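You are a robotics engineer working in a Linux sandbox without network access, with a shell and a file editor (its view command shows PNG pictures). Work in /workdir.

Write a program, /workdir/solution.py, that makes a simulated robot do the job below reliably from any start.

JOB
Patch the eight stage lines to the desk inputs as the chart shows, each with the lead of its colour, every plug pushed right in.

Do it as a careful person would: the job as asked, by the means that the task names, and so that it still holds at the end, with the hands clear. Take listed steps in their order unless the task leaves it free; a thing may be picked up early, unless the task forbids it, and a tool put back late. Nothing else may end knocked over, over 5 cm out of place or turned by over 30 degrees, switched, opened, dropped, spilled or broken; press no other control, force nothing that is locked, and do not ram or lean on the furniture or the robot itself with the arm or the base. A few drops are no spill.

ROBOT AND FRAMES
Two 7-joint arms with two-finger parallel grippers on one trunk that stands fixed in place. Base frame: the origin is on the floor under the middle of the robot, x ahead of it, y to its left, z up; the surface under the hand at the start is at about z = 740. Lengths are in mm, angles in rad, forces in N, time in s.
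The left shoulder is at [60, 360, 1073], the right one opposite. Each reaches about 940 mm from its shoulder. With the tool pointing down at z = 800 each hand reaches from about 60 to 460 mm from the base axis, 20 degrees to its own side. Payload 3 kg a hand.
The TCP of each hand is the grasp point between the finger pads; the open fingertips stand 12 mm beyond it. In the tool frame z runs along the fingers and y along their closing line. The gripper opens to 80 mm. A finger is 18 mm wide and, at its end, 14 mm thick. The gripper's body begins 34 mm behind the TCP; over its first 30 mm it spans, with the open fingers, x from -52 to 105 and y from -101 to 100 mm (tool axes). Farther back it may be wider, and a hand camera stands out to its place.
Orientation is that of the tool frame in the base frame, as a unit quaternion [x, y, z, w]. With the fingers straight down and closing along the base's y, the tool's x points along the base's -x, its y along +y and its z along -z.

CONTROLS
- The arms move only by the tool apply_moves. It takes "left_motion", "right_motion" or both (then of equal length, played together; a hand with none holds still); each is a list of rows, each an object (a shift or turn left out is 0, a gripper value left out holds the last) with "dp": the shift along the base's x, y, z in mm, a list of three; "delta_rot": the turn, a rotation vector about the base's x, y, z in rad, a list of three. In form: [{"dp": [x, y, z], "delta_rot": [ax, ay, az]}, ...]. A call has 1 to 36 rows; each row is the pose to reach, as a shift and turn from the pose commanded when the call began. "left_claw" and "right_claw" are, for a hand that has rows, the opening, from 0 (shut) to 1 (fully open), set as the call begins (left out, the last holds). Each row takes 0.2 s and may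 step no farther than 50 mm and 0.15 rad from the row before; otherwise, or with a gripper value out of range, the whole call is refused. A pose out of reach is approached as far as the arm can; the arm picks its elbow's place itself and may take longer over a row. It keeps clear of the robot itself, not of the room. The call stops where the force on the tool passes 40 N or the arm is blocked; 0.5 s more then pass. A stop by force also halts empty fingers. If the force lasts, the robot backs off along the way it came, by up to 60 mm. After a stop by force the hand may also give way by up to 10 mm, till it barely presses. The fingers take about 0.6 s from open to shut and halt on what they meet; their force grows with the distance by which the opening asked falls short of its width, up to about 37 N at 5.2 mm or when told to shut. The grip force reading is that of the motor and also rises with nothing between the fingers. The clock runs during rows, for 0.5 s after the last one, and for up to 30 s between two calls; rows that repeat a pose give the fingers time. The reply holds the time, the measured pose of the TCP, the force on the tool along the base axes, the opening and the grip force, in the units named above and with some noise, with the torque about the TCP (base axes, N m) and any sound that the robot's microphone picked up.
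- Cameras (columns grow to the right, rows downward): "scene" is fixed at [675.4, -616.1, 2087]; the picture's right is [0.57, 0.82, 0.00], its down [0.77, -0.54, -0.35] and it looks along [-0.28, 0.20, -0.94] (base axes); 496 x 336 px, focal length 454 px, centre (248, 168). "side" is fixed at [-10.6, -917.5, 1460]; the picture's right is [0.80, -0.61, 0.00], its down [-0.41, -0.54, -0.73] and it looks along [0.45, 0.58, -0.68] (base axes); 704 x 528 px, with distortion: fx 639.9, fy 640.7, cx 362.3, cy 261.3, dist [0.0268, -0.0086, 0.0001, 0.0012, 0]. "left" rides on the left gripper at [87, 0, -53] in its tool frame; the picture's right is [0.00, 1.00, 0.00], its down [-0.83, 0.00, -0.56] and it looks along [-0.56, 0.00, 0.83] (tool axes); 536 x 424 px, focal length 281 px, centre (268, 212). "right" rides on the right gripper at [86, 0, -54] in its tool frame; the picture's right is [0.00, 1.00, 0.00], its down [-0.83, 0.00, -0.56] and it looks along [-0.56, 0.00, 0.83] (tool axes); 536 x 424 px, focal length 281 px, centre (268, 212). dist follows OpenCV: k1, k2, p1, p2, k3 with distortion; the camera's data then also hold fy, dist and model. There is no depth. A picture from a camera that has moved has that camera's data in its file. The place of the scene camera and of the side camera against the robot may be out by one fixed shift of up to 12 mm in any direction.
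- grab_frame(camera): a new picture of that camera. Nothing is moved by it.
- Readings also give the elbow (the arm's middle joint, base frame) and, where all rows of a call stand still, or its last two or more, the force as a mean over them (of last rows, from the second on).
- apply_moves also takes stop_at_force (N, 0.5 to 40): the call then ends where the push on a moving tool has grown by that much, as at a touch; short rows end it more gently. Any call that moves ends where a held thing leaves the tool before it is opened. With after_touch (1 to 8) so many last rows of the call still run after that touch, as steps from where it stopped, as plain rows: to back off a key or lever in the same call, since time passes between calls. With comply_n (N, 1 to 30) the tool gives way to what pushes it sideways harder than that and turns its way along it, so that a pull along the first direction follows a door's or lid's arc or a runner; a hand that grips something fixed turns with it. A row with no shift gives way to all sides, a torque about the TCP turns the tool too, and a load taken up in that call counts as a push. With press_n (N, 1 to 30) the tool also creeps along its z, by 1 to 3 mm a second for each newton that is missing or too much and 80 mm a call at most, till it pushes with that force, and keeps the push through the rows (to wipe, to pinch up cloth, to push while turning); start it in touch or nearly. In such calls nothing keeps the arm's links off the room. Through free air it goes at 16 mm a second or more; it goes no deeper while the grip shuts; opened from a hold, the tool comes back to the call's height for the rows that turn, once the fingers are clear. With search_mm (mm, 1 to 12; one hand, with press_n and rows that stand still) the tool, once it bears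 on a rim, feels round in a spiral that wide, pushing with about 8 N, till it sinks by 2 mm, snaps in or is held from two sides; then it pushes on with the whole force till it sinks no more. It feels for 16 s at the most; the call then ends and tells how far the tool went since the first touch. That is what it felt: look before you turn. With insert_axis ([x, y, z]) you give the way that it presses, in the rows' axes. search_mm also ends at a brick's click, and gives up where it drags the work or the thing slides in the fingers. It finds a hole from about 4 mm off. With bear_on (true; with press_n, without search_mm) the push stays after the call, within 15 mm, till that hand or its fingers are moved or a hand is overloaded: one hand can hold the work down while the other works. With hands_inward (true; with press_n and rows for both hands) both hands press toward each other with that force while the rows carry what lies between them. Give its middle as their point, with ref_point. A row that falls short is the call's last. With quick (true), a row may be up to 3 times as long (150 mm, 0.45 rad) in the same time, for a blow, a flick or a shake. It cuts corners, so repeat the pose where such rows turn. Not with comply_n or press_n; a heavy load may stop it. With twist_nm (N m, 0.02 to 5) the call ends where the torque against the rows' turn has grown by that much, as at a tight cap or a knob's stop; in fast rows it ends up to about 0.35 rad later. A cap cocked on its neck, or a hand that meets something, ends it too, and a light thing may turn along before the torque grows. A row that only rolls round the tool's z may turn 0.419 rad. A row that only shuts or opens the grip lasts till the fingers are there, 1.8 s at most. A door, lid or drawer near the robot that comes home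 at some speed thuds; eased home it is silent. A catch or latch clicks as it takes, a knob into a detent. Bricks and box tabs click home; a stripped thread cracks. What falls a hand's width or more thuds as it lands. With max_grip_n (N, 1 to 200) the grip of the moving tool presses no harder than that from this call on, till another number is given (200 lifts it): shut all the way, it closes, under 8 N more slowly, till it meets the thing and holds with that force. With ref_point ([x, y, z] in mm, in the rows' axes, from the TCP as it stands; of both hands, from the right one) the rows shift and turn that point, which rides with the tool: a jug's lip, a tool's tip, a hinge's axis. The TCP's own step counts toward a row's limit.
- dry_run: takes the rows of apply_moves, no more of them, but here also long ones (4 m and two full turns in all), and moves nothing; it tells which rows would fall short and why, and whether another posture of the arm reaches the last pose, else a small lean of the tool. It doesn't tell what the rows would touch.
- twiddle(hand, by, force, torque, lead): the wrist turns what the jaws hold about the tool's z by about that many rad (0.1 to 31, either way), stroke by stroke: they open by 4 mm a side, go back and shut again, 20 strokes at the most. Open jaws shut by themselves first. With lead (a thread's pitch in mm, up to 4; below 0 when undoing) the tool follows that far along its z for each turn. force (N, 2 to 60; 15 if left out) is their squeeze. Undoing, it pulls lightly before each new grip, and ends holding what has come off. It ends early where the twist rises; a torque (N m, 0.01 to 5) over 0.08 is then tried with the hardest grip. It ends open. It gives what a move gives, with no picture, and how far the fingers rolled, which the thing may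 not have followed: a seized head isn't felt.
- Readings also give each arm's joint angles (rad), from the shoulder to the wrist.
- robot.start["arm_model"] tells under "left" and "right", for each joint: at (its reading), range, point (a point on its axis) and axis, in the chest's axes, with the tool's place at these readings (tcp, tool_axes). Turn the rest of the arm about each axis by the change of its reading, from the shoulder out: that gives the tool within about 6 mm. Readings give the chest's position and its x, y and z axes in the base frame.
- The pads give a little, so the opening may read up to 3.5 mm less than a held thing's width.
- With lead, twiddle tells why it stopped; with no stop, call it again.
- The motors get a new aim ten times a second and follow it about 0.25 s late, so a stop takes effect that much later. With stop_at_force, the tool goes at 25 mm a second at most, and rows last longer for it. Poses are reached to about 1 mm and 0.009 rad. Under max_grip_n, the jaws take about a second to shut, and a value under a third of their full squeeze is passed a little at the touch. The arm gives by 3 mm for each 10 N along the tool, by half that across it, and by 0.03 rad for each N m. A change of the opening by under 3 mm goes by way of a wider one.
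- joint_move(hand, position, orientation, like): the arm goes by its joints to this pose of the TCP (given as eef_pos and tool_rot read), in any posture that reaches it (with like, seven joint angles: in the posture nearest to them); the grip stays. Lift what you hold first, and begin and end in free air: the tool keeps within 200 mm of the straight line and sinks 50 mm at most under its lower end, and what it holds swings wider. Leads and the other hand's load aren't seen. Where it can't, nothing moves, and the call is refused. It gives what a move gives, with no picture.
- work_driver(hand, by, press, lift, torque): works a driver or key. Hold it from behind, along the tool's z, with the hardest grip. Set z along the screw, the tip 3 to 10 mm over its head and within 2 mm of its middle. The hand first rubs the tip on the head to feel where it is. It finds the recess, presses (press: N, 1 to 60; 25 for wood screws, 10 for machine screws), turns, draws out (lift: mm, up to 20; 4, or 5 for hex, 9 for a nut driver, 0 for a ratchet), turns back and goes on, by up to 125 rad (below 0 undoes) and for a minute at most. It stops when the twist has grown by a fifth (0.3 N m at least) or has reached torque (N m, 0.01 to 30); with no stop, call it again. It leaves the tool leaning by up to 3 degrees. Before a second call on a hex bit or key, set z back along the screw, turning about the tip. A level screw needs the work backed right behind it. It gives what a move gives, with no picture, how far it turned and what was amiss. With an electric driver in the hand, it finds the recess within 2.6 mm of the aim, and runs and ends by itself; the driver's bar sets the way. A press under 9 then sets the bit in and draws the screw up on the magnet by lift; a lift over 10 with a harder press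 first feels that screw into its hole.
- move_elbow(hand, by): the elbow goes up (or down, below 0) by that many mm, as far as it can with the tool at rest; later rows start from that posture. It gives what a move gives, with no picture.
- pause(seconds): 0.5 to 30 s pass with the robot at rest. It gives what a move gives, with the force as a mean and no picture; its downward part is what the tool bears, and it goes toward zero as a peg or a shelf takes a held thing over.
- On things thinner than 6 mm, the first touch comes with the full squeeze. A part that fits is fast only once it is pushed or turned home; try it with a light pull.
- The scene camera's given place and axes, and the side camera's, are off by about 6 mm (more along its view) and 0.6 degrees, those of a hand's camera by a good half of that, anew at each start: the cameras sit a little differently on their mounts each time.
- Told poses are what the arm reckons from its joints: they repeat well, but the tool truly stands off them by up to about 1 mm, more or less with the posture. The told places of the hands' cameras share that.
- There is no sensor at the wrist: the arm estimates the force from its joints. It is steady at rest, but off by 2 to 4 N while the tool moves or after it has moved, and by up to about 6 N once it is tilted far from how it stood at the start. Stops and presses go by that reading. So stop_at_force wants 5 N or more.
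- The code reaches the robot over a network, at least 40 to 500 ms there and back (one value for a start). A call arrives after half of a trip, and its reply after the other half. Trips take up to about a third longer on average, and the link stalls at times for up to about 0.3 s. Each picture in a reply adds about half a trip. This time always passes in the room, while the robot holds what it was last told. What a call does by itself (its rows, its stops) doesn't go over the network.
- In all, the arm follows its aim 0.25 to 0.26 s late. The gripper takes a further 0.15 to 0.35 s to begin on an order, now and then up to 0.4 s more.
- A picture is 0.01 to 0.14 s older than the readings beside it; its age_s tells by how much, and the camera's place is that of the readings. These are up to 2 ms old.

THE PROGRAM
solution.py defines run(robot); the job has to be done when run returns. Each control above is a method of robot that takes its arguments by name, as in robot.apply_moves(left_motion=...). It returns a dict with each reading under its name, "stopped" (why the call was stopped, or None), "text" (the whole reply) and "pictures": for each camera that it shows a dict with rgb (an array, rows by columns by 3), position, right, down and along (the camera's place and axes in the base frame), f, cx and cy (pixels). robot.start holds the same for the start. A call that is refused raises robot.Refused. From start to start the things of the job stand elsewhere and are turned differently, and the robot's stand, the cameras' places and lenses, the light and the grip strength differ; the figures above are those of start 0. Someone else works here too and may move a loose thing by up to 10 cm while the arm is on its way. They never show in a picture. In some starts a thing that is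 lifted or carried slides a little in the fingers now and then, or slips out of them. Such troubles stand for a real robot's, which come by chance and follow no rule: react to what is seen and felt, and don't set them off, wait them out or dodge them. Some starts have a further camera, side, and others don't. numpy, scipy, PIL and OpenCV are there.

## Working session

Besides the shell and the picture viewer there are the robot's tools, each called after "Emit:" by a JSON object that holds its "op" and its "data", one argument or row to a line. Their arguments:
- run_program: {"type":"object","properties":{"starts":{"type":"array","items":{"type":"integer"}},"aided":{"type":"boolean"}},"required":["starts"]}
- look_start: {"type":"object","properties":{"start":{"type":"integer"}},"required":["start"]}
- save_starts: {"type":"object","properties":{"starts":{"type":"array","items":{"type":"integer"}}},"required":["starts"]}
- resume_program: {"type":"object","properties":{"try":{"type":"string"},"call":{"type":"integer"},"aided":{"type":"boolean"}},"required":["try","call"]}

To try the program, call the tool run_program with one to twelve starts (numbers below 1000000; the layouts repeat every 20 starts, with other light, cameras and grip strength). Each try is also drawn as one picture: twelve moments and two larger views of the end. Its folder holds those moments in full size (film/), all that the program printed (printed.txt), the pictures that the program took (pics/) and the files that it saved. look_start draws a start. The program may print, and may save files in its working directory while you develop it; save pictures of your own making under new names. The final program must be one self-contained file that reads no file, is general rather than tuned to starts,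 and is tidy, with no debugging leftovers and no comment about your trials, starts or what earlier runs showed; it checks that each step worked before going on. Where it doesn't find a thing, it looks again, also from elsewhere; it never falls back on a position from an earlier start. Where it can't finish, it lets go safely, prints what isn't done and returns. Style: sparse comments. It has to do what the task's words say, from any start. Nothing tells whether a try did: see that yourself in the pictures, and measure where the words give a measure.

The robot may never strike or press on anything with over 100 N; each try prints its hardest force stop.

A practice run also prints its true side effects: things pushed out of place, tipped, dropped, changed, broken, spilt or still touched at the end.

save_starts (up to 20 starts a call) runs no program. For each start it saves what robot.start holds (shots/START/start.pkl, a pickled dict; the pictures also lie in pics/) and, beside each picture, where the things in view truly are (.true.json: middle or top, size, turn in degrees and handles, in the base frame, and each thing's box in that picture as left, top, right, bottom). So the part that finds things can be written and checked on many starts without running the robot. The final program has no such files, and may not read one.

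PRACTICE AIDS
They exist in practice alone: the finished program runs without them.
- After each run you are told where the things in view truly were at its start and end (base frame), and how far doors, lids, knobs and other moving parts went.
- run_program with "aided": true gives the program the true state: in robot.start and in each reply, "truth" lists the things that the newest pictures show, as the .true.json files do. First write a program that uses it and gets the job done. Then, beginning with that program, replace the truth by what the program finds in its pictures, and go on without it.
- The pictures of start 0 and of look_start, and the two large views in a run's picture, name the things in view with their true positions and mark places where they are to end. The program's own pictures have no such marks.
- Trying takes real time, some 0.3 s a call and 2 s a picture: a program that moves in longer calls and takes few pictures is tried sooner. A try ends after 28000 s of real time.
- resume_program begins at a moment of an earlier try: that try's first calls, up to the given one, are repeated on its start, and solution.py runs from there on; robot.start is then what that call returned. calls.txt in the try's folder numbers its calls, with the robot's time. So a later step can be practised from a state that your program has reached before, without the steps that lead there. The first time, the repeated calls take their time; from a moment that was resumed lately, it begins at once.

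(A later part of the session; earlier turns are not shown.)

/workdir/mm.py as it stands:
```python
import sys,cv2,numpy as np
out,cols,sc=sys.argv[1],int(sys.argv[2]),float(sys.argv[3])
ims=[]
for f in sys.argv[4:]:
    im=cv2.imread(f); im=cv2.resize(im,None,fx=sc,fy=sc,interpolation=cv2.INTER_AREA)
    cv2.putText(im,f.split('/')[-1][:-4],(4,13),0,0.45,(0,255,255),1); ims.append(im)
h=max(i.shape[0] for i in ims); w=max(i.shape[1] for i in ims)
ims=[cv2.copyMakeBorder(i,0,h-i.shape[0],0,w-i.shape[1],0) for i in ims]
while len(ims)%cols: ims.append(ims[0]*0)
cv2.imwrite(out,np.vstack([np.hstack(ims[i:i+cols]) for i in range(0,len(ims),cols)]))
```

```bash
cd /workdir; for s in 0 3 13 16; do echo "=== $s"; grep -hE "^      T|=====|TROUBLE|snag|partner|PRESS|PULL|MOVED|entered" runs/017_start$s/log.txt | cut -c1-170; done; ls runs/017_start0 | head -80
```

```text
=== 0
===== white
entered 11.5
n011_partner [('white', array([-109.,   55.,  -42.]), 'hd', 118, 'sl', 14, 0.61)]
entered 10.8
===== blue
      T hanging blue patch lead [[-156.0, 126.0, 231.0], [-105.0, 140.0, 354.0], [-105.0, 140.0, 354.0], [-159.0, 155.0, 124.0]] None
      T hanging blue plug [-71.0, 140.0, 355.0] 91
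      T hanging blue plug [-160.0, 158.0, 90.0] 4
      T laid blue patch lead [[-187.0, -48.0, -16.0], [-180.0, -66.0, 18.0], [-105.0, -32.0, 89.0], [-155.0, 45.0, -35.0]] None
      T laid blue plug [-71.0, -32.0, 90.0] 91
      T laid blue plug [-143.0, 77.0, -40.0] 82
      T at wall blue patch lead [[-243.0, -15.0, -31.0], [-239.0, -47.0, 2.0], [-145.0, -45.0, 30.0], [-168.0, 52.0, -41.0]] None
      T at wall blue plug [-119.0, -45.0, 8.0] 51
      T at wall blue plug [-144.0, 76.0, -41.0] 90
      T upright blue patch lead [[-185.0, -39.0, 14.0], [-169.0, -56.0, 50.0], [-81.0, -45.0, 56.0], [-149.0, 40.0, -35.0]] None
      T upright blue plug [-79.0, -45.0, 22.0] 3
      T upright blue plug [-135.0, 71.0, -40.0] 82
      T held blue patch lead [[-99.0, 38.0, -35.0], [-28.0, -84.0, 93.0], [-28.0, -84.0, 93.0], [-99.0, 38.0, -35.0]] None
      T held blue plug [-29.0, -83.0, 59.0] 1
      T held blue plug [-109.0, 70.0, -40.0] 82
entered 2.8
      T held blue patch lead [[-101.0, 37.0, -35.0], [-27.0, -85.0, 87.0], [-27.0, -85.0, 87.0], [-101.0, 37.0, -35.0]] None
      T held blue plug [-26.0, -85.0, 53.0] 0
      T held blue plug [-111.0, 69.0, -40.0] 82
entered -1.9
      T held blue patch lead [[-101.0, 37.0, -35.0], [-25.0, -88.0, 84.0], [-25.0, -88.0, 84.0], [-101.0, 37.0, -35.0]] None
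      T held blue plug [-26.0, -87.0, 50.0] 1
      T held blue plug [-110.0, 69.0, -40.0] 82
entered 1.5
      T in blue patch lead [[-105.0, 34.0, -41.0], [-96.0, -80.0, 8.0], [-27.0, -85.0, 40.0], [-105.0, 34.0, -41.0]] None
      T in blue plug [-28.0, -84.0, 6.0] 1
      T in blue plug [-113.0, 67.0, -41.0] 90
n033_partner [('blue', array([-111.,   50.,  -26.]), 'hd', 101, 'sl', 25, 0.59)]
n035_TROUBLE [] the arm did not get there
n036_partner [('blue', array([-129.,    3.,  -26.]), 'hd', 38, 'sl', 27, 0.62)]
entered 11.1
===== yellow
      T hanging yellow patch lead [[-145.0, 380.0, 252.0], [-105.0, 348.0, 355.0], [-105.0, 348.0, 355.0], [-144.0, 382.0, 226.0]] None
      T laid yellow patch lead [[-208.0, 133.0, 13.0], [-132.0, 81.0, 82.0], [-105.0, 77.0, 90.0], [-169.0, 216.0, -36.0]] None
      T at wall yellow patch lead [[-236.0, 143.0, -11.0], [-176.0, 64.0, 39.0], [-146.0, 58.0, 30.0], [-177.0, 216.0, -41.0]] None
      T upright yellow patch lead [[-162.0, 212.0, -35.0], [-87.0, 58.0, 75.0], [-81.0, 57.0, 57.0], [-162.0, 212.0, -35.0]] None
      T held yellow patch lead [[-100.0, 170.0, -21.0], [-29.0, 19.0, 94.0], [-29.0, 19.0, 94.0], [-100.0, 170.0, -21.0]] None
entered 11.7
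      T in yellow patch lead [[-104.0, 166.0, -23.0], [-28.0, 18.0, 40.0], [-28.0, 18.0, 40.0], [-104.0, 166.0, -23.0]] None
n054_partner [('yellow', array([-115.,  181.,  -26.]), 'hd', 119, 'sl', 22, 0.66)]
entered 11.1
===== inspection
=== 3
===== white
entered 11.2
n011_partner [('white', array([-141.,   33.,  -40.]), 'hd', 100, 'sl', 1, 0.65)]
entered 12.0
===== blue
      T hanging blue patch lead [[-155.0, 137.0, 229.0], [-104.0, 141.0, 353.0], [-104.0, 141.0, 353.0], [-155.0, 174.0, 125.0]] None
      T hanging blue plug [-70.0, 140.0, 354.0] 91
      T hanging blue plug [-154.0, 180.0, 92.0] 9
      T laid blue patch lead [[-195.0, -44.0, 5.0], [-182.0, -47.0, 32.0], [-104.0, 10.0, 89.0], [-165.0, 47.0, -35.0]] None
      T laid blue plug [-70.0, 9.0, 89.0] 91
      T laid blue plug [-149.0, 77.0, -40.0] 82
      T at wall blue patch lead [[-261.0, -1.0, -15.0], [-246.0, -21.0, 13.0], [-145.0, 1.0, 29.0], [-180.0, 60.0, -41.0]] None
      T at wall blue plug [-119.0, 1.0, 8.0] 51
      T at wall blue plug [-151.0, 77.0, -41.0] 90
      T upright blue patch lead [[-189.0, -31.0, 26.0], [-161.0, -35.0, 64.0], [-82.0, -0.0, 54.0], [-159.0, 41.0, -35.0]] None
      T upright blue plug [-80.0, -0.0, 20.0] 4
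      T upright blue plug [-140.0, 69.0, -40.0] 82
      T held blue patch lead [[-110.0, 30.0, -33.0], [-30.0, -85.0, 91.0], [-30.0, -85.0, 91.0], [-110.0, 30.0, -33.0]] None
      T held blue plug [-31.0, -85.0, 57.0] 0
      T held blue plug [-115.0, 63.0, -39.0] 80
entered 12.0
      T in blue patch lead [[-114.0, 28.0, -40.0], [-107.0, -88.0, 20.0], [-28.0, -86.0, 40.0], [-114.0, 28.0, -40.0]] None
      T in blue plug [-28.0, -86.0, 6.0] 1
      T in blue plug [-116.0, 62.0, -41.0] 89
n025_partner [('blue', array([-115.,   49.,  -41.]), 'hd', 91, 'sl', 2, 0.57)]
entered 12.2
===== yellow
      T hanging yellow patch lead [[-156.0, 408.0, 241.0], [-160.0, 380.0, 123.0], [-104.0, 393.0, 355.0], [-104.0, 393.0, 355.0]] None
      T laid yellow patch lead [[-149.0, 297.0, -36.0], [-130.0, 127.0, 82.0], [-104.0, 123.0, 90.0], [-149.0, 297.0, -36.0]] None
      T at wall yellow patch lead [[-155.0, 296.0, -41.0], [-169.0, 108.0, 38.0], [-144.0, 102.0, 29.0], [-155.0, 296.0, -41.0]] None
      T upright yellow patch lead [[-120.0, 288.0, -35.0], [-86.0, 107.0, 78.0], [-79.0, 102.0, 57.0], [-120.0, 288.0, -35.0]] None
      T held yellow patch lead [[-100.0, 178.0, -26.0], [-27.0, 16.0, 94.0], [-27.0, 16.0, 94.0], [-100.0, 178.0, -26.0]] None
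entered 11.2
      T in yellow patch lead [[-113.0, 171.0, -35.0], [-28.0, 16.0, 40.0], [-28.0, 16.0, 40.0], [-113.0, 171.0, -35.0]] None
n040_partner [('yellow', array([-118.,  191.,  -40.]), 'hd', 105, 'sl', 9, 0.66)]
entered 11.5
n043_snag [] [ 26.6 -59.4  75.1]
n044_snag [] [ 23.3 -71.8  71. ]
===== inspection
=== 13
===== white
entered 10.9
n011_partner [('white', array([-158.,  -28.,  -41.]), 'hd', -178, 'sl', 7, 0.68)]
entered 11.0
===== blue
      T hanging blue patch lead [[-190.0, 128.0, 232.0], [-137.0, 140.0, 355.0], [-137.0, 140.0, 355.0], [-194.0, 157.0, 125.0]] None
      T hanging blue plug [-103.0, 140.0, 354.0] 89
      T hanging blue plug [-195.0, 160.0, 92.0] 6
      T laid blue patch lead [[-235.0, -36.0, 8.0], [-222.0, -41.0, 35.0], [-138.0, 10.0, 90.0], [-191.0, 48.0, -34.0]] None
      T laid blue plug [-104.0, 10.0, 89.0] 89
      T laid blue plug [-170.0, 74.0, -39.0] 82
      T at wall blue patch lead [[-262.0, -22.0, -8.0], [-241.0, -35.0, 20.0], [-143.0, 0.0, 30.0], [-197.0, 52.0, -40.0]] None
      T at wall blue plug [-118.0, 0.0, 7.0] 50
      T at wall blue plug [-171.0, 73.0, -40.0] 90
      T upright blue patch lead [[-187.0, -41.0, 25.0], [-157.0, -42.0, 62.0], [-81.0, 1.0, 50.0], [-172.0, 37.0, -34.0]] None
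      T upright blue plug [-79.0, 1.0, 16.0] 4
      T upright blue plug [-159.0, 68.0, -39.0] 82
      T held blue patch lead [[-121.0, 36.0, -34.0], [-29.0, -82.0, 88.0], [-29.0, -82.0, 88.0], [-121.0, 36.0, -34.0]] None
      T held blue plug [-29.0, -82.0, 54.0] 0
      T held blue plug [-133.0, 67.0, -39.0] 82
entered 11.3
      T in blue patch lead [[-124.0, 33.0, -40.0], [-97.0, -80.0, 11.0], [-27.0, -86.0, 41.0], [-124.0, 33.0, -40.0]] None
      T in blue plug [-26.0, -86.0, 7.0] 1
      T in blue plug [-135.0, 66.0, -40.0] 90
n025_partner [('blue', array([-132.,   53.,  -40.]), 'hd', 107, 'sl', 2, 0.62)]
entered 12.2
===== yellow
      T hanging yellow patch lead [[-154.0, 364.0, -45.0], [-154.0, 254.0, -40.0], [-117.0, 254.0, -40.0], [-124.0, 364.0, -45.0]] None
      T laid yellow patch lead [[-154.0, 364.0, -45.0], [-154.0, 254.0, -40.0], [-117.0, 254.0, -40.0], [-124.0, 364.0, -45.0]] None
      T at wall yellow patch lead [[-154.0, 364.0, -45.0], [-154.0, 254.0, -40.0], [-117.0, 254.0, -40.0], [-124.0, 364.0, -45.0]] None
      T upright yellow patch lead [[-154.0, 364.0, -45.0], [-154.0, 254.0, -40.0], [-117.0, 254.0, -40.0], [-124.0, 364.0, -45.0]] None
n036_TROUBLE [] no plug between the fingers
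      T hanging yellow patch lead [[-181.0, 416.0, 241.0], [-138.0, 392.0, 355.0], [-138.0, 392.0, 355.0], [-181.0, 416.0, 246.0]] None
      T laid yellow patch lead [[-178.0, 311.0, -34.0], [-161.0, 126.0, 84.0], [-139.0, 123.0, 90.0], [-178.0, 311.0, -34.0]] None
      T at wall yellow patch lead [[-185.0, 301.0, -41.0], [-169.0, 108.0, 39.0], [-144.0, 102.0, 30.0], [-185.0, 301.0, -41.0]] None
      T upright yellow patch lead [[-143.0, 289.0, -34.0], [-79.0, 102.0, 57.0], [-79.0, 102.0, 57.0], [-143.0, 289.0, -34.0]] None
      T held yellow patch lead [[-102.0, 166.0, -22.0], [-27.0, 17.0, 95.0], [-27.0, 17.0, 100.0], [-102.0, 166.0, -22.0]] None
entered 11.3
      T in yellow patch lead [[-109.0, 160.0, -22.0], [-26.0, 16.0, 41.0], [-2.0, 87.0, 46.0], [-109.0, 160.0, -22.0]] None
n047_partner [('yellow', array([-122.,  176.,  -26.]), 'hd', 122, 'sl', 22, 0.71)]
entered 11.4
n050_snag [] [ 23.4 -61.8  73.9]
n051_snag [] [ 20.9 -72.7  72.2]
===== inspection
=== 16
===== white
entered 11.9
n011_partner [('white', array([-122.,   48.,  -26.]), 'hd', 117, 'sl', 25, 0.7)]
entered 11.0
n014_snag [] [ 24.2 -91.1  73.3]
n015_snag [] [  19.1 -106.6   69.6]
===== blue
      T hanging blue patch lead [[-163.0, 191.0, 229.0], [-124.0, 156.0, 351.0], [-124.0, 156.0, 351.0], [-139.0, 204.0, 121.0]] None
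      T hanging blue plug [-107.0, 126.0, 351.0] 90
      T hanging blue plug [-138.0, 204.0, 87.0] 3
      T laid blue patch lead [[-160.0, 101.0, -37.0], [-200.0, -3.0, 14.0], [-123.0, -17.0, 87.0], [-160.0, 101.0, -37.0]] None
      T laid blue plug [-107.0, -46.0, 87.0] 90
      T laid blue plug [-150.0, 133.0, -41.0] 82
      T at wall blue patch lead [[-165.0, 101.0, -42.0], [-224.0, -24.0, 3.0], [-149.0, -45.0, 30.0], [-165.0, 101.0, -42.0]] None
      T at wall blue plug [-123.0, -45.0, 8.0] 50
      T at wall blue plug [-150.0, 131.0, -42.0] 90
      T upright blue patch lead [[-178.0, 11.0, 9.0], [-159.0, -25.0, 54.0], [-87.0, -45.0, 51.0], [-145.0, 94.0, -36.0]] None
      T upright blue plug [-82.0, -44.0, 17.0] 8
      T upright blue plug [-141.0, 127.0, -41.0] 82
      T held blue patch lead [[-110.0, 44.0, -36.0], [-30.0, -77.0, 89.0], [-30.0, -77.0, 89.0], [-110.0, 44.0, -36.0]] None
      T held blue plug [-30.0, -79.0, 55.0] 4
      T held blue plug [-121.0, 76.0, -41.0] 82
entered 12.6
      T in blue patch lead [[-116.0, 40.0, -42.0], [-28.0, -83.0, 40.0], [-28.0, -83.0, 40.0], [-116.0, 40.0, -42.0]] None
      T in blue plug [-28.0, -83.0, 6.0] 1
      T in blue plug [-125.0, 73.0, -42.0] 90
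n027_partner [('blue', array([-122.,   56.,  -26.]), 'hd', 100, 'sl', 23, 0.63)]
entered 11.6
===== yellow
      T hanging yellow patch lead [[-123.0, 360.0, 353.0], [-123.0, 360.0, 353.0], [-125.0, 445.0, 127.0], [-125.0, 445.0, 127.0]] None
      T laid yellow patch lead [[-145.0, 239.0, -37.0], [-123.0, 90.0, 88.0], [-123.0, 90.0, 88.0], [-145.0, 239.0, -37.0]] None
      T at wall yellow patch lead [[-171.0, 63.0, 39.0], [-147.0, 56.0, 30.0], [-162.0, 234.0, -42.0], [-162.0, 234.0, -42.0]] None
      T upright yellow patch lead [[-149.0, 237.0, -36.0], [-84.0, 57.0, 67.0], [-82.0, 57.0, 57.0], [-149.0, 237.0, -36.0]] None
      T held yellow patch lead [[-106.0, 162.0, -25.0], [-29.0, 19.0, 95.0], [-29.0, 19.0, 95.0], [-106.0, 162.0, -25.0]] None
entered 12.5
      T in yellow patch lead [[-115.0, 156.0, -23.0], [-28.0, 19.0, 39.0], [-0.0, 86.0, 28.0], [-115.0, 156.0, -23.0]] None
n041_partner [('yellow', array([-125.,  170.,  -26.]), 'hd', 122, 'sl', 22, 0.7)]
entered 10.7
n044_snag [] [ 26.8 -48.1  65.8]
n045_snag [] [ 22.5 -62.7  65.9]
===== inspection
calls.txt
film
film.png
log.txt
n001_lead.jpg
n001_lead.pkl
n002_pick.jpg
n002_pick.pkl
n003_T_hanging.jpg
n004_T_laid.jpg
n005_T_at_wall.jpg
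n006_T_upright.jpg
n007_held.jpg
n007_held.pkl
n008_T_held.jpg
n009_T_in.jpg
n010_inspect.jpg
n010_inspect.pkl
n011_partner.jpg
n011_partner.pkl
n012_pick.jpg
n012_pick.pkl
n013_held.jpg
n013_held.pkl
n014_inspect.jpg
n014_inspect.pkl
n015_lead.jpg
n015_lead.pkl
n016_pick.jpg
n016_pick.pkl
n017_T_hanging.jpg
n018_T_laid.jpg
n019_T_at_wall.jpg
n020_T_upright.jpg
n021_held.jpg
n021_held.pkl
n022_T_held.jpg
n023_held.jpg
n023_held.pkl
n024_T_held.jpg
n025_held.jpg
n025_held.pkl
n026_T_held.jpg
n027_T_in.jpg
n028_inspect.jpg
n028_inspect.pkl
n029_inspect.jpg
n029_inspect.pkl
n030_inspect.jpg
n030_inspect.pkl
n031_inspect.jpg
n031_inspect.pkl
n032_inspect.jpg
n032_inspect.pkl
n033_partner.jpg
n033_partner.pkl
n034_pick.jpg
n034_pick.pkl
n035_TROUBLE.jpg
n035_TROUBLE.pkl
n036_partner.jpg
n036_partner.pkl
n037_pick.jpg
n037_pick.pkl
n038_held.jpg
n038_held.pkl
n039_inspect.jpg
n039_inspect.pkl
n040_inspect.jpg
n040_inspect.pkl
n041_inspect.jpg
n041_inspect.pkl
n042_inspect.jpg
n042_inspect.pkl
n043_inspect.jpg
n043_inspect.pkl
n044_lead.jpg
n044_lead.pkl
n045_pick.jpg
n045_pick.pkl
```

```bash
cd /workdir; cat ev.sh sl.sh bpos.py; python3 bpos.py 017
```

```text
#!/bin/bash
# ev.sh run starts... : events only
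r=$1; shift
for s in "$@"; do echo "--- $s"; grep -nE '^=====|TROUBLE|snag|^PRESS|^PULL|MOVED|^no grip|pop|thud|passed its limit|^entered -?[0-7]\.|pushed False' runs/${r}_start$s/log.txt | sed -E 's/apply_moves t=[0-9.]+ real=[0-9]+ //; s/ q=\[[^]]*\]//; s/\(the readings.*//; s/array//g; s/  */ /g; s/stopped in row ([0-9]+) \(right hand\): the force on the tool/stop\1/' | cut -c1-${W:-130} | awk '/=====/{printf "\n%s | ",$0; next}{printf "%s | ",$0}'; echo; done
#!/bin/bash
# sl.sh run start from to : short log
sed -n "$3,$4p" runs/$1_start$2/log.txt | sed -E 's/apply_moves t=[0-9.]+ real=[0-9]+ rows=[0-9]+ //; s/\(the readings.*//; s/; the commanded.*//; s/array//g; s/  */ /g; s/stopped in row ([0-9]+) \(right hand\): the force on the tool/stop\1/; s/changed by as much as was asked/F/; s/\[ /[/g' | if [ -z "$Q" ]; then sed -E 's/ q=\[[^]]*\]//'; else cat; fi | cut -c1-${W:-200}
import re,sys,glob
for f in sorted(glob.glob(f'runs/{sys.argv[1]}_*/log.txt')):
    out=[];st=None
    for l in open(f):
        if l.startswith('in ') and l[3].isdigit(): st=int(l[3])
        m=re.match(r"n\d+_partner \[\('(\w+)', array\(\[(.*?)\]\), 'hd', (\S+), 'sl', (\S+), (\S+?)\)",l)
        if m and st:
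            p=[float(x) for x in m[2].split(',')]
            out.append(f"{st}:({p[0]:.0f},{p[1]-(4.5-st)*34:+.0f} h{m[3]} s{m[4]})"); st=None
    print(f[5:-8],' '.join(out))
017_start0 8:(-109,+174 h118 s14) 7:(-111,+135 h101 s25) 4:(-115,+164 h119 s22)
017_start13 8:(-158,+91 h-178 s7) 7:(-132,+138 h107 s2) 4:(-122,+159 h122 s22)
017_start16 8:(-122,+167 h117 s25) 7:(-122,+141 h100 s23) 4:(-125,+153 h122 s22)
017_start3 8:(-141,+152 h100 s1) 7:(-115,+134 h91 s2) 4:(-118,+174 h105 s9)
```

```bash
cd /workdir; grep -n "===== yellow" runs/017_start13/log.txt; n=$(grep -n "===== yellow" runs/017_start13/log.txt | cut -d: -f1); ./sl.sh 017 13 $n $((n+48)); ls runs/017_start13 | grep -E "n03[0-9]"
```

```text
186:===== yellow
===== yellow
 #156 p=[-89.7 234.1 169.9] F=[-1.4, -0.4, 1.2] w=80.0
 box 0.59 0.67 [0.7 -1.3 0. ] 0.1
n030_lead [('yellow', ([-156., 234., -41.]), 'hd', -91, 'sl', 3, 0.69), ('yellow', ([-117., 234., -41.]), 'hd', -88, 'sl', 3, 0.66)]
 #158 p=[-116.9 240.6 170.5] F=[1.0, 0.4, 1.1] w=41.9
 #159 p=[-117.2 240.5 74.4] F=[-0.6, 0.2, 0.1] w=41.9
n031_pick [('yellow', ([-117., 234., -41.]), 'hd', -90, 'sl', 2, 0.63)]
 #161 dry every row is in reach
grip 0.6 [-117.1 240.3 -35.4] [-89.8 1.8 0. 0. 1.3 26. ] 1
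 #162 p=[-116.9 240.3 -35. ] F=[0.1, -1.3, 4.6] w=25.9
 #163 p=[-117.1 240.4 -35. ] F=[0.1, 0.6, 1.8] w=14.1 stop1 passed its limit at 40 N 
 #164 p=[-116.2 240. 360.8] F=[1.0, -0.2, -1.3] w=14.1
 #165 p=[-124.8 391.8 360.3] F=[0.6, -1.0, 2.1] w=14.1
hanging
 T hanging yellow patch lead [[-154.0, 364.0, -45.0], [-154.0, 254.0, -40.0], [-117.0, 254.0, -40.0], [-124.0, 364.0, -45.0]] None
 #168 p=[-125. 122.1 95.5] F=[0.4, 0.6, 0.6] w=14.1
laid
 T laid yellow patch lead [[-154.0, 364.0, -45.0], [-154.0, 254.0, -40.0], [-117.0, 254.0, -40.0], [-124.0, 364.0, -45.0]] None
 #171 p=[-130.6 101.8 25.1] F=[-1.2, -0.4, 3.9] w=14.1
at wall
 T at wall yellow patch lead [[-154.0, 364.0, -45.0], [-154.0, 254.0, -40.0], [-117.0, 254.0, -40.0], [-124.0, 364.0, -45.0]] None
 #174 p=[-79.1 101.2 47.1] F=[0.9, -0.2, -0.4] w=14.1
upright
 T upright yellow patch lead [[-154.0, 364.0, -45.0], [-154.0, 254.0, -40.0], [-117.0, 254.0, -40.0], [-124.0, 364.0, -45.0]] None
 #177 p=[-84.5 101.8 47. ] F=[0.7, 0.7, -1.0] w=0.0
n036_TROUBLE [] no plug between the fingers
 #179 p=[-84.5 101.8 46.9] F=[1.1, 0.5, -1.1] w=25.9
 #180 p=[-84.7 101.7 170.5] F=[0.1, 1.1, 0.8] w=25.9
 #181 p=[-70.1 99.6 280.4] F=[1.4, -1.1, 0.5] w=25.9
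 #182 joint_move t=418.9 real=953 rows=0 p=[-69.8 100.4 280.1] F=[1.4, -0.7, 0.4] w=25.9
 #183 p=[-85.2 149.7 170.3] F=[-0.6, -0.5, 1.4] w=80.0
 box 0.9 0.7 [0.3 -1. 0. ] -0.02
n037_lead [('yellow', ([-119., 234., -41.]), 'hd', -90, 'sl', 0, 0.69), ('yellow', ([-156., 234., -40.]), 'hd', -89, 'sl', 3, 0.69)]
 #185 p=[-119. 240.1 170. ] F=[1.9, -0.2, 0.3] w=41.9
 #186 p=[-119.1 239.6 74.3] F=[1.1, -0.6, 0.8] w=41.9
n038_pick [('yellow', ([-117., 234., -40.]), 'hd', -89, 'sl', 0, 0.62)]
 #188 dry every row is in reach
grip 0.6 [-117.3 240.3 -35.7] [-89.2 -0.3 0. 0. 0.4 26. ] 1
 #189 p=[-117.2 239.5 -35. ] F=[1.2, -0.4, 1.9] w=26.2
 #190 p=[-117.5 239.8 -34.9] F=[0.1, -1.0, 4.4] w=13.4
 #191 p=[-117.4 239.8 359.7] F=[1.3, -0.7, -0.5] w=13.4
 #192 p=[-125. 391.6 359.7] F=[1.4, -0.4, 0.2] w=13.4
hanging
 T hanging yellow patch lead [[-181.0, 416.0, 241.0], [-138.0, 392.0, 355.0], [-138.0, 392.0, 355.0], [-181.0, 416.0, 246.0]] None
 #195 p=[-125.7 122.2 94.4] F=[0.2, -0.8, 0.7] w=13.4
laid
 T laid yellow patch lead [[-178.0, 311.0, -34.0], [-161.0, 126.0, 84.0], [-139.0, 123.0, 90.0], [-178.0, 311.0, -34.0]] None
 #198 p=[-131.1 101.1 24.5] F=[-0.3, 1.0, 2.3] w=13.4
at wall
n030_lead.jpg
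n030_lead.pkl
n031_pick.jpg
n031_pick.pkl
n032_T_hanging.jpg
n033_T_laid.jpg
n034_T_at_wall.jpg
n035_T_upright.jpg
n036_TROUBLE.jpg
n036_TROUBLE.pkl
n037_lead.jpg
n037_lead.pkl
n038_pick.jpg
n038_pick.pkl
n039_T_hanging.jpg
```

```bash
cd /workdir; n=$(grep -n "===== blue" runs/017_start0/log.txt | cut -d: -f1); ./sl.sh 017 0 $((n+20)) $((n+125)) | grep -v "  T " | grep -v "^ T "
```

```text
 #99 p=[-130.7 -45.4 24.6] F=[-0.3, 1.2, 1.7] w=13.3
at wall
 #102 p=[-79.4 -45.2 46.2] F=[-1.9, 0.0, -0.7] w=13.3
upright
 #105 p=[-85. -45.1 46.4] F=[-0.5, 0.6, -0.1] w=12.8
 #107 p=[-85.9 -84.9 80. ] F=[-1.9, 1.2, -0.8] w=12.8
 #108 p=[-28.7 -85.7 79.7] F=[0.5, 0.1, -1.1] w=12.8
 #109 p=[-28.1 -84.9 83.8] F=[-1.2, 0.5, -0.7] w=12.8
n021_held [('blue', '', 'hd', 0, 'sl', -89, 0.51)] [2.2 -1.1 61.1] -1.4
 box 0.57 0.92 [0.3 -0.7 0. ] 0.28
 #113 p=[-26.1 -86.2 68.6] F=[-0.9, 1.4, 0.4] w=12.8
 #114 p=[-26.2 -85.8 58.3] F=[-1.8, -0.2, -1.2] w=12.8 stop1 F
entered 2.8
 #115 p=[-26.1 -86.5 77.4] F=[-0.8, -0.1, -1.5] w=12.8
n023_held [('blue', '', 'hd', 0, 'sl', -90, 0.37)] [4. -0.8 58.5] -0.2
 box 0.55 0.89 [0.4 -0.5 0. ] 0.26
 #119 p=[-25.3 -89.8 65.5] F=[-0.9, -0.2, 0.1] w=12.8
 #120 p=[-25.5 -89.5 60.3] F=[-2.0, 0.5, 1.7] w=12.8 stop1 F
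entered -1.9
 #121 p=[-24.7 -89.3 74.2] F=[-0.8, 0.1, -1.1] w=12.8
n025_held [('blue', '', 'hd', 0, 'sl', -89, 0.4)] [2.7 -0.8 60.4] -1.4
 box 0.55 0.91 [0.3 -0.4 0. ] 0.16
 #125 p=[-26.7 -86.8 67.4] F=[-1.7, 0.7, -0.8] w=12.8
 #126 p=[-25.8 -86.6 58.9] F=[-1.5, 0.2, 0.4] w=12.8 stop1 F
entered 1.5
 #127 p=[-27.5 -86. 30.4] F=[-1.6, 0.2, 0.7] w=12.8 the right tool went since the first touch: [-0.8, 0.4, -17.8] heard: snap stopped in row 3 (right hand): it sank and bears again, or is held from tw
 #128 p=[-27.3 -86. 30.3] F=[-4.7, 2.4, 23.3] w=12.8
pushed True [0.6 0.2 30.1] [-4.7, 2.4, 23.3]
 #129 p=[-27.4 -86.1 30.6] F=[-1.7, 0.2, 0.7] w=19.7
 #130 p=[-31. -74.4 74.5] F=[-0.2, -1.1, -0.8] w=19.7
 #131 p=[-31.4 -74.5 170.1] F=[-1.3, 1.3, 0.0] w=19.7
in 7
 #134 p=[-70. -75.5 279.4] F=[-2.0, 0.4, -0.1] w=19.7
 #135 joint_move t=271.4 real=660 rows=0 p=[-70. -74.6 279.7] F=[-2.3, 0.8, 0.6] w=19.7
 #136 p=[-113.8 -85.5 170. ] F=[1.0, 0.1, 0.1] w=79.6
 box 1.0 0.71 [0.6 0.2 0. ] -0.0
n028_inspect []
 #138 p=[-87.6 -25.1 170.5] F=[-0.5, 0.7, -0.3] w=79.6
 box 1.0 0.9 [0.5 -0.2 0. ] 0.02
n029_inspect []
 #140 p=[-88.6 -145.3 170.3] F=[0.3, -0.7, 0.0] w=79.6
 box 1.0 0.73 [0.7 0.8 0. ] 0.01
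n030_inspect []
 #142 p=[-28.2 -170.2 170.4] F=[0.4, 1.5, 1.0] w=79.6
 box 1.0 0.8 [0.1 0.9 0. ] 0.03
n031_inspect []
 #144 p=[-35.3 -0.4 170.1] F=[0.1, 0.4, -1.4] w=79.6
 box 0.9 0.96 [-0.4 -0.2 0. ] 0.04
n032_inspect []
 stands 7 0.37 -1.0
 #146 p=[-89.8 25.1 170.2] F=[-2.4, 0.2, 1.0] w=79.6
 box 1.0 0.82 [0.4 -0.6 0. ] 0.05
n033_partner [('blue', ([-111., 50., -26.]), 'hd', 101, 'sl', 25, 0.59)]
 #148 p=[-110.5 44.9 170.4] F=[-0.6, 1.0, -0.7] w=41.7
 #149 p=[-110.9 45.8 91.4] F=[-0.3, 0.1, 0.5] w=41.7
n034_pick [('blue', ([-109., 51., -41.]), 'hd', 102, 'sl', 18, 0.55)]
 #151 dry every row is in reach
grip 7.8 [-109.7 47.8 -29.5] [101.9 18.4 -8. 0. 5.3 21. ] 0
 #152 p=[-110.3 47.5 -29.1] F=[-0.8, 0.7, 0.3] w=20.6
 #153 p=[-110.1 47.4 -29.1] F=[-1.2, 1.1, 0.9] w=12.9
 #154 p=[-110. 47.6 0.6] F=[-1.8, 1.1, -1.2] w=12.9
 #155 p=[-135.5 30. 155.7] F=[-0.9, 0.1, -0.5] w=12.9
 #156 p=[-135.1 -44.7 100.2] F=[-1.8, 1.1, 1.3] w=12.9
 #157 p=[-131.4 -45.3 25.2] F=[-0.1, -0.1, 0.6] w=12.9
at wall
 #158 p=[-121.2 -45. 25.2] F=[-1.1, 1.1, 3.0] w=12.9 stop2 F
n035_TROUBLE [] the arm did not get there
 #160 p=[-124. -44.9 24.7] F=[-7.3, -0.6, 0.7] w=12.9
 #161 p=[-125.3 5.3 25.4] F=[0.3, -0.7, -0.5] w=12.9
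 #162 p=[-125.2 4.9 20.6] F=[0.1, 0.3, 0.6] w=12.9
 #163 p=[-125.4 4.9 20.6] F=[0.0, -0.1, 1.3] w=25.8
 #164 p=[-126.1 5.1 170.7] F=[0.1, 1.3, -0.9] w=25.8
 #165 p=[-90.5 24.8 170.1] F=[-1.2, -0.2, 1.0] w=79.9
 box 1.0 0.85 [0.5 -0.2 0. ] 0.08
n036_partner [('blue', ([-129., 3., -26.]), 'hd', 38, 'sl', 27, 0.62)]
 #167 p=[-132.3 0.9 169.6] F=[-1.1, 0.6, 0.5] w=59.0
 #168 p=[-132.3 0.2 91.2] F=[0.1, -0.1, 0.1] w=46.9
n037_pick [('blue', ([-127., 3., -42.]), 'hd', 40, 'sl', 9, 0.57)]
 #170 dry every row is in reach
grip 6.7 [-131. 0.3 -32.1] [40.5 9.1 -4. 0. 4.7 42. ] 0
 #171 p=[-130.9 0.7 -32.2] F=[-1.6, -0.5, 0.1] w=42.3
 #172 p=[-131. 0.7 -32.3] F=[-1.3, -1.1, -0.2] w=13.1
 #173 p=[-131.2 0.3 -2.5] F=[0.2, 0.4, -0.5] w=13.1
 #174 p=[-135.9 0.4 155.2] F=[-1.0, -0.3, -1.0] w=13.1
 #175 p=[-135.3 -44.9 99.7] F=[-1.3, 3.0, 1.1] w=13.1
 #176 p=[-131.1 -45.2 25. ] F=[-2.6, -0.7, 1.7] w=13.1
```

```bash
cd /workdir; cat src/b_see.py; cat src/z_debug.py | head -45
```

```text
def name_colours(rgb):
    """Names for eight colours that are the palette in some order, and the worst misfit."""
    seen, known = opponent(rgb), opponent(list(PALETTE.values()))
    seen, known = seen - seen.mean(0), known - known.mean(0)
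    seen[:, 1:] *= known[:, 1:].std() / max(seen[:, 1:].std(), 1e-3)
    cost = np.linalg.norm(seen[:, None] - known, axis=-1)
    rows, columns = linear_sum_assignment(cost ** 2)
    return [list(PALETTE)[k] for k in columns], cost[rows, columns].max()


def read_chart(view):
    """Read the chart's diagram; returns {colour: (stage jack, desk jack)} or None."""
    light = view.feat[..., 0]
    paper = cv2.GaussianBlur(cv2.dilate(light, np.ones((61, 61))), (0, 0), 15)
    up, right = view.axes[2, :2], -view.axes[1, :2]
    dots = np.float32([[0.1 + 0.1146 * k, v] for v in (0.309, 0.691) for k in range(8)])
    for depth in (0.75, 0.95, 0.55, 1.15):
        dark = cv2.morphologyEx((light < paper - depth).astype(np.uint8), cv2.MORPH_OPEN, np.ones((3, 3)))
        for outline in cv2.findContours(dark, cv2.RETR_LIST, cv2.CHAIN_APPROX_NONE)[0]:
            hull = cv2.convexHull(outline)
            quad = cv2.approxPolyDP(hull, 0.02 * cv2.arcLength(hull, True), True)[:, 0].astype(np.float32)
            if len(quad) != 4 or cv2.contourArea(quad) < 5000:
                continue
            order = [np.argmax(quad @ (unit(right) * a + unit(up) * b)) for a, b in ((-1, 1), (1, 1), (1, -1), (-1, -1))]
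            if len(set(order)) < 4:
                continue
            warp = cv2.getPerspectiveTransform(np.float32([[0, 0], [1, 0], [1, 1], [0, 1]]), quad[order])
            spots = np.clip(cv2.perspectiveTransform(dots[None], warp)[0], 0, np.array(light.shape[::-1]) - 1)
            rgb = np.array([cv2.getRectSubPix(view.rgb, (3, 3), tuple(map(float, s))).mean((0, 1)) for s in spots])
            (stage, misfit_a), (desk, misfit_b) = name_colours(rgb[:8]), name_colours(rgb[8:])
            if max(misfit_a, misfit_b) < 0.4:
                return {c: (stage.index(c), 8 + desk.index(c)) for c in PALETTE}
    return None


class Plug:
    """A plug's tip, and its axis from the tip toward the cable."""

    def __init__(self, tip, axis, score=0.0, colour=None):
        self.tip, self.axis, self.score, self.colour = np.array(tip, float), unit(axis), score, colour

    def at(self, s):
        return self.tip + np.multiply.outer(s, self.axis)

    @property
    def middle(self):
        return self.at(50.0)


def plug_edges():
    """A plug's edges as (weight, sign, points); a point is (s, radius, angle, step in s, step in radius).

    The angle runs round the plug from the side that faces the camera. With a sign, the step must lead to brighter.
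    """
    edges = []
    for side in (-90, 90):
        for first, last, r0, r1, weight, sign in (
                (36, 43, 7, 7, 1, 0), (44, 51, 7, 7, 1, 0), (53, 60, 7, 7, 1, 0), (31, 34, 7, 7, .5, 0),
                (4, 14, SHAFT_R, SHAFT_R, .8, 0), (16, 27, SHAFT_R, SHAFT_R, .8, 0), (66, 71, 4.2, 3.4, 1, 1)):
            edges.append((weight, sign, [(s, r, side, 0, 1) for s, r in np.linspace((first, r0), (last, r1), 4)]))
        edges.append((.4, 0, [(SHAFT_END, r, side, -1, 0) for r in (5, 5.5, 6, 6.5)]))
        edges.append((.7, 0, [(COLLAR_END, 7, side * a, 1, 0) for a in (.1, .25, .4, .55)]))
    edges.append((2, 1, [(BARREL_END, 4.6, a, -1, 0) for a in (-40, -15, 15, 40)]))
    edges.append((.7, 1, [(BOOT_END, 3.0, a, 1, 0) for a in (-15, -5, 5, 15)]))
    edges.append((.7, 0, [(0.3, r, 90, -1, 0) for r in (-1.2, -.4, .4, 1.2)]))
    weight, sign, points = zip(*edges)
    return np.array(weight) / sum(weight), np.array(sign), np.array(points, float)


EDGE_WEIGHT, EDGE_SIGN, EDGE_POINTS = plug_edges()
BOOT_EDGES = EDGE_POINTS[:, 0, 0] == 66
HELD_WEIGHT = EDGE_WEIGHT * np.select([EDGE_POINTS[:, 0, 0] == s for s in (0.3, SHAFT_END, COLLAR_END)], [0, 0, 2], 1)
SEATED_WEIGHT = EDGE_WEIGHT * np.select([EDGE_POINTS[:, 0, 0] <= SHAFT_END, EDGE_POINTS[:, 0, 0] == COLLAR_END], [0, 3], 1)
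BARREL_POINTS = np.array([(s, 7, a) for s in (39, 45, 51, 57) for a in (-35, 0, 35)], float)


def on_plug(view, tips, axes, s, r, angle):
    """Points on the surface of each of several plugs, as the view's camera faces them."""
    side = unit(np.cross(axes, tips + 40 * axes - view.pos))
    face = np.cross(axes, side)
    a = np.radians(angle)
    local = np.stack([s, r * np.cos(a), r * np.sin(a)], -1)
    out = tips[:, None] + local.reshape(-1, 3) @ np.stack([axes, face, side], 1)
    return out.reshape((len(tips),) + local.shape)


def colour_misfit(feat, colour):
    """How far colours (as from opponent) are from a lead's colour in hue and strength; 1 is the limit."""
    want = opponent(PALETTE[colour])[1:]
    size = np.linalg.norm(want)
    if size < 0.2:
        return np.linalg.norm(feat[..., 1:], axis=-1) / 0.3
    along, across = feat[..., 1:] @ want / size, feat[..., 1:] @ [-want[1], want[0]] / size
    hue = np.arctan2(across, along) / (0.3 if want[1] > 0.5 else 0.5)
    return np.hypot(hue, np.maximum(0.8 - along / size, 0) / 0.45)


def plug_scores(view, tips, axes, gap, colour=None, weight=EDGE_WEIGHT):
    """How well plugs at these poses fit the picture's edges, sampled `gap` to either side."""
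    s, r, angle, ds, dr = np.moveaxis(EDGE_POINTS, -1, 0)
    inner, outer = (view.sample(on_plug(view, tips, axes, s + g * ds, r + g * dr, angle)) for g in (-gap, gap))
    step = (outer - inner).mean(2)
    size = np.linalg.norm(step * [1, 1.3, 1.3], axis=-1)
    size = np.where(EDGE_SIGN > 0, np.maximum(step[..., 0], 0) * 0.6, size)
    score = (size / (size + 0.2)) @ weight
    barrel = view.sample(on_plug(view, tips, axes, *BARREL_POINTS.T))
    score -= 0.25 * np.minimum(barrel.std(1) @ [0.6, 1, 1], 1)
    boot = inner[..., 0][:, BOOT_EDGES].mean((1, 2))
    score -= 0.5 * np.clip(0.3 - (barrel[..., 0].mean(1) - boot), 0, 0.5)
    if colour:
        score -= 0.15 * np.clip(colour_misfit(barrel, colour) - 0.6, 0, 1.5).mean(1)
    return score


def refine_plug(views, plug, spread, colour=None, rounds=7):
    """Climb to the best pose near a guess; spread is (level, height, heading, slope) in mm and rad."""
    rng = np.random.default_rng(0)
    mean = np.r_[plug.at(45.0), np.arctan2(plug.axis[1], plug.axis[0]), np.arcsin(np.clip(plug.axis[2], -1, 1))]
    root = np.diag([spread[0], *spread]).astype(float)
    scale = np.linalg.norm(views[-1].pos - mean[:3]) / views[-1].f
    for k in range(rounds + 1):
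        x = mean + rng.standard_normal((160, 5)) @ root.T if k < rounds else mean[None]
        axes = np.stack([np.cos(x[:, 3]) * np.cos(x[:, 4]), np.sin(x[:, 3]) * np.cos(x[:, 4]), np.sin(x[:, 4])], -1)
        tips = x[:, :3] - 45 * axes
        gap = max(2.0 - 0.3 * k, 1.4 * scale, 0.9)
        score = np.mean([plug_scores(v, tips, axes, gap, colour) for v in views], 0)
        if k == rounds:
            return Plug(tips[0], axes[0], float(score[0]), colour)
        best = x[np.argsort(score)[-16:]]
        offsets = best - mean
        root = np.linalg.cholesky(0.6 * offsets.T @ offsets / len(best) + 0.12 * root @ root.T + 1e-10 * np.eye(5))
        mean = best.mean(0)


def peaks(image, floor, count, size):
    top = (image >= cv2.dilate(image, np.ones((size, size)))) & (image > floor)
    index = np.argwhere(top)
    return index[np.argsort(-image[top])[:count]]


def plug_seeds(view, centre, half, colour):
    """Spots of a level that look like a boot or a barrel, each with its distance from the plug's tip."""
    grid = plane_grid(centre, half, 1.5)
    feat = view.sample(grid)
    seen = view.inside(grid, 4)
    light = np.ascontiguousarray(feat[..., 0])

    def blur(image, mm):
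        return cv2.GaussianBlur(image, (0, 0), mm / 1.5)

    boots = blur(cv2.morphologyEx(light, cv2.MORPH_BLACKHAT, cv2.getStructuringElement(cv2.MORPH_ELLIPSE, (9, 9))), 2.5)
    seeds = [(grid[i, j], 68.0) for i, j in peaks(boots * seen, 0.15, 60, 7)]
    if colour:
        match = blur(np.exp(-colour_misfit(feat, colour) ** 2).astype(np.float32), 4)
        if colour in ('white', 'grey'):
            match *= np.clip(blur(light, 4) - blur(light, 14), 0, 0.5) * 2
        seeds += [(grid[i, j], 49.5) for i, j in peaks((match - 0.5 * blur(match, 14)) * seen, 0.1, 14, 7)]
    return seeds


def find_plugs(views, centre, half, colour=None, slopes=(0.05,), lifts=(0.0,), count=6):
    """Plugs whose tips rest on the level of `centre`, or by one of the lifts above it; best first."""
    centre, view = np.asarray(centre, float), views[-1]
    heading, slope, lift = (a.ravel() for a in np.meshgrid(np.radians(np.arange(0, 360, 7.5)), slopes, lifts))
    axes = np.stack([np.cos(heading) * np.cos(slope), np.sin(heading) * np.cos(slope), np.sin(slope)], -1)
    guesses = []
    for point, s in plug_seeds(view, centre + [0, 0, BARREL_R], half, colour):
        height = centre[2] + lift + np.maximum(BARREL_R + (s - SHAFT_END) * axes[:, 2], SHAFT_R + s * axes[:, 2])
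        ray = point - view.pos
        tips = view.pos + np.outer((height - view.pos[2]) / ray[2], ray) - s * axes
        score = np.mean([plug_scores(v, tips, axes, 2.2, colour) for v in views], 0)
        k = np.argmax(score)
        guesses.append(Plug(tips[k], axes[k], score[k]))
    guesses.sort(key=lambda p: -p.score)
    spread = (1.8, 0.5, 0.07, 0.03) if len(views) == 1 else (1.8, 2.0, 0.07, 0.08)
    kept = []
    for plug in sorted((refine_plug(views, p, spread, colour) for p in guesses[:count]), key=lambda p: -p.score):
        if all(np.linalg.norm(np.cross(plug.middle - other.middle, unit(other.middle - view.pos))) > 12 for other in kept):
            kept.append(plug)
    return kept


def barrel_colour(view, plug):
    """The barrel's colour (as from opponent) and how much brighter it is than its surroundings."""
    tips, axes = plug.tip[None], plug.axis[None]
    s, r, angle = BARREL_POINTS.T
    barrel = np.median(view.sample(on_plug(view, tips, axes, s, r, angle))[0], 0)
    around = view.sample(on_plug(view, tips, axes, s, r + 7 + angle / 20, np.where(np.arange(len(s)) % 2, 90, -90)))[0]
    return barrel, barrel[0] - np.percentile(around[:, 0], 70)


def held_plug(views, colour, reach=None):
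    """The upright plug between the pads, from views in the tool's frame; reach is the tip's z where it was felt."""
    rng = np.random.default_rng(0)
    usual = np.array([1.4, 0.0, reach or GRIP_AT + 4.0, -0.04])
    scatter = np.array([4.0, 1.5, 0.4, 0.06] if reach else [1.0, 1.5, 5.0, 0.045])
    s, angle = np.broadcast_arrays(np.add.outer(SHAFT_RINGS, [-1.3, 0, 1.3])[..., None], [-30.0, -10, 10, 30])
    mean, root = usual, np.diag(np.maximum(scatter, [1.8, 0, 0, 0.06]))
    for k in range(12):
        x = mean + rng.standard_normal((500, 4)) @ root.T
        axes = np.stack([np.sin(x[:, 3]), 0 * x[:, 3], -np.cos(x[:, 3])], -1)
        tips = x[:, :3] * [1, 1, 0] + [0, 0, PAD_DEPTH] - (x[:, 2:3] - PAD_DEPTH) * axes
        score = -0.015 * (((x - usual) / scatter) ** 2).sum(1)
        for view in views:
            light = view.sample(on_plug(view, tips, axes, s, SHAFT_R, angle))[..., 0].mean(-1)
            rings = np.maximum(np.minimum(light[..., 0], light[..., 2]) - light[..., 1], 0)
            edges = plug_scores(view, tips, axes, max(1.6 - 0.2 * k, 0.5), colour, HELD_WEIGHT)
            score += (edges + 0.1 * (rings / (rings + 0.1)).sum(1)) / len(views)
        best = np.argsort(score)[-40:]
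        offsets = x[best] - mean
        root = np.linalg.cholesky(0.6 * offsets.T @ offsets / len(best) + 0.15 * root @ root.T)
        mean = x[best].mean(0)
    return Plug(tips[best].mean(0), axes[best].mean(0), float(score[best].mean()), colour)


def standing_out(views, jack, colour):
    """How much evidence the views hold of a plug of this colour in the jack, and how far it stands out."""
    lifts = np.arange(-4, 24, 0.5)
    tips, axes = jack + np.outer(lifts - SHAFT_END, UP), np.tile(UP, (len(lifts), 1))
    total = np.zeros(len(lifts))
    for view in views:
        if view.inside(jack + np.outer([0, 55], UP), 12).all() and unit(view.pos - jack - 25 * UP)[2] < 0.87:
            score = plug_scores(view, tips, axes, 1.0, colour, SEATED_WEIGHT)
            total += score * (score.max() > 0.28)
    return total.max(), lifts[np.argmax(total)]


# ---- development wrapper ----
import pickle as _pk, time as _tm
np.set_printoptions(precision=1, suppress=True, linewidth=220)
_log = open('log.txt', 'w', buffering=1)
_state = {'n': 0, 'call': 0, 't0': _tm.time(), 'job': None}


class _Robot:
    def __init__(self, robot):
        self._r, self.start, self.Refused = robot, robot.start, robot.Refused

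    def __getattr__(self, name):
        def call(**kw):
            o = getattr(self._r, name)(**kw)
            _state['call'] += 1
            if 'right_eef_pos' in o and name != 'grab_frame':
                extra = [l for l in o['text'].split('\n') if not l.startswith(('time', 'left_', 'right_', 'chest', 'right joints', 'left joints', 'stops so'))]
                job = _state['job']
                p = np.array(o['right_eef_pos'])
                p = job.box.local(p) if job and job.box else p
                rows = len(kw.get('right_motion', []))
                print(f"    #{_state['call']} {name} t={o['time']:.1f} real={_tm.time() - _state['t0']:.0f} rows={rows} p={p} F={o['right_force']} w={o['right_gripper_width']} q={np.round(o['right_joint angles'], 1).tolist()}", *extra, file=_log)
            elif name == 'dry_run':
                print(f"    #{_state['call']} dry {o['text']}", file=_log)
            if 'truth' in o:
                _state['truth'] = o['truth']
            return o
        return call


def _note(self, *what):
    _state['job'] = self
    what = list(what)
    if len(what) > 1 and isinstance(what[1], View):
        _state['n'] += 1
        view, plugs = what[1], what[2]
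        name = f"n{_state['n']:03d}_{what[0].replace(' ', '_')}"
        pic = dict(rgb=view.rgb, f=view.f, cx=view.centre[0] + .5, cy=view.centre[1] + .5, position=view.told_pos,
                   right=view.told_axes[:, 0], down=view.told_axes[:, 1], along=view.told_axes[:, 2])
        _pk.dump(dict(pictures={'right': pic}, mount=self.mount, box=(self.box.origin, self.box.yaw), pose=self.hand.measured(),
                      plugs=[(p.tip, p.axis, p.score, p.colour) for p in plugs], seated=dict(self.seated), truth=_state.get('truth'),
                      width=self.hand.read('gripper_width')), open(name + '.pkl', 'wb'))
        im = view.rgb.copy()
```

```bash
cd /workdir; python3 mm.py tmp/o.png 3 1.0 runs/017_start0/n033_partner.jpg runs/017_start0/n034_pick.jpg runs/017_start0/n037_pick.jpg runs/017_start0/n021_held.jpg runs/017_start0/n023_held.jpg runs/017_start13/n031_pick.jpg
```

```text
(no output)
```

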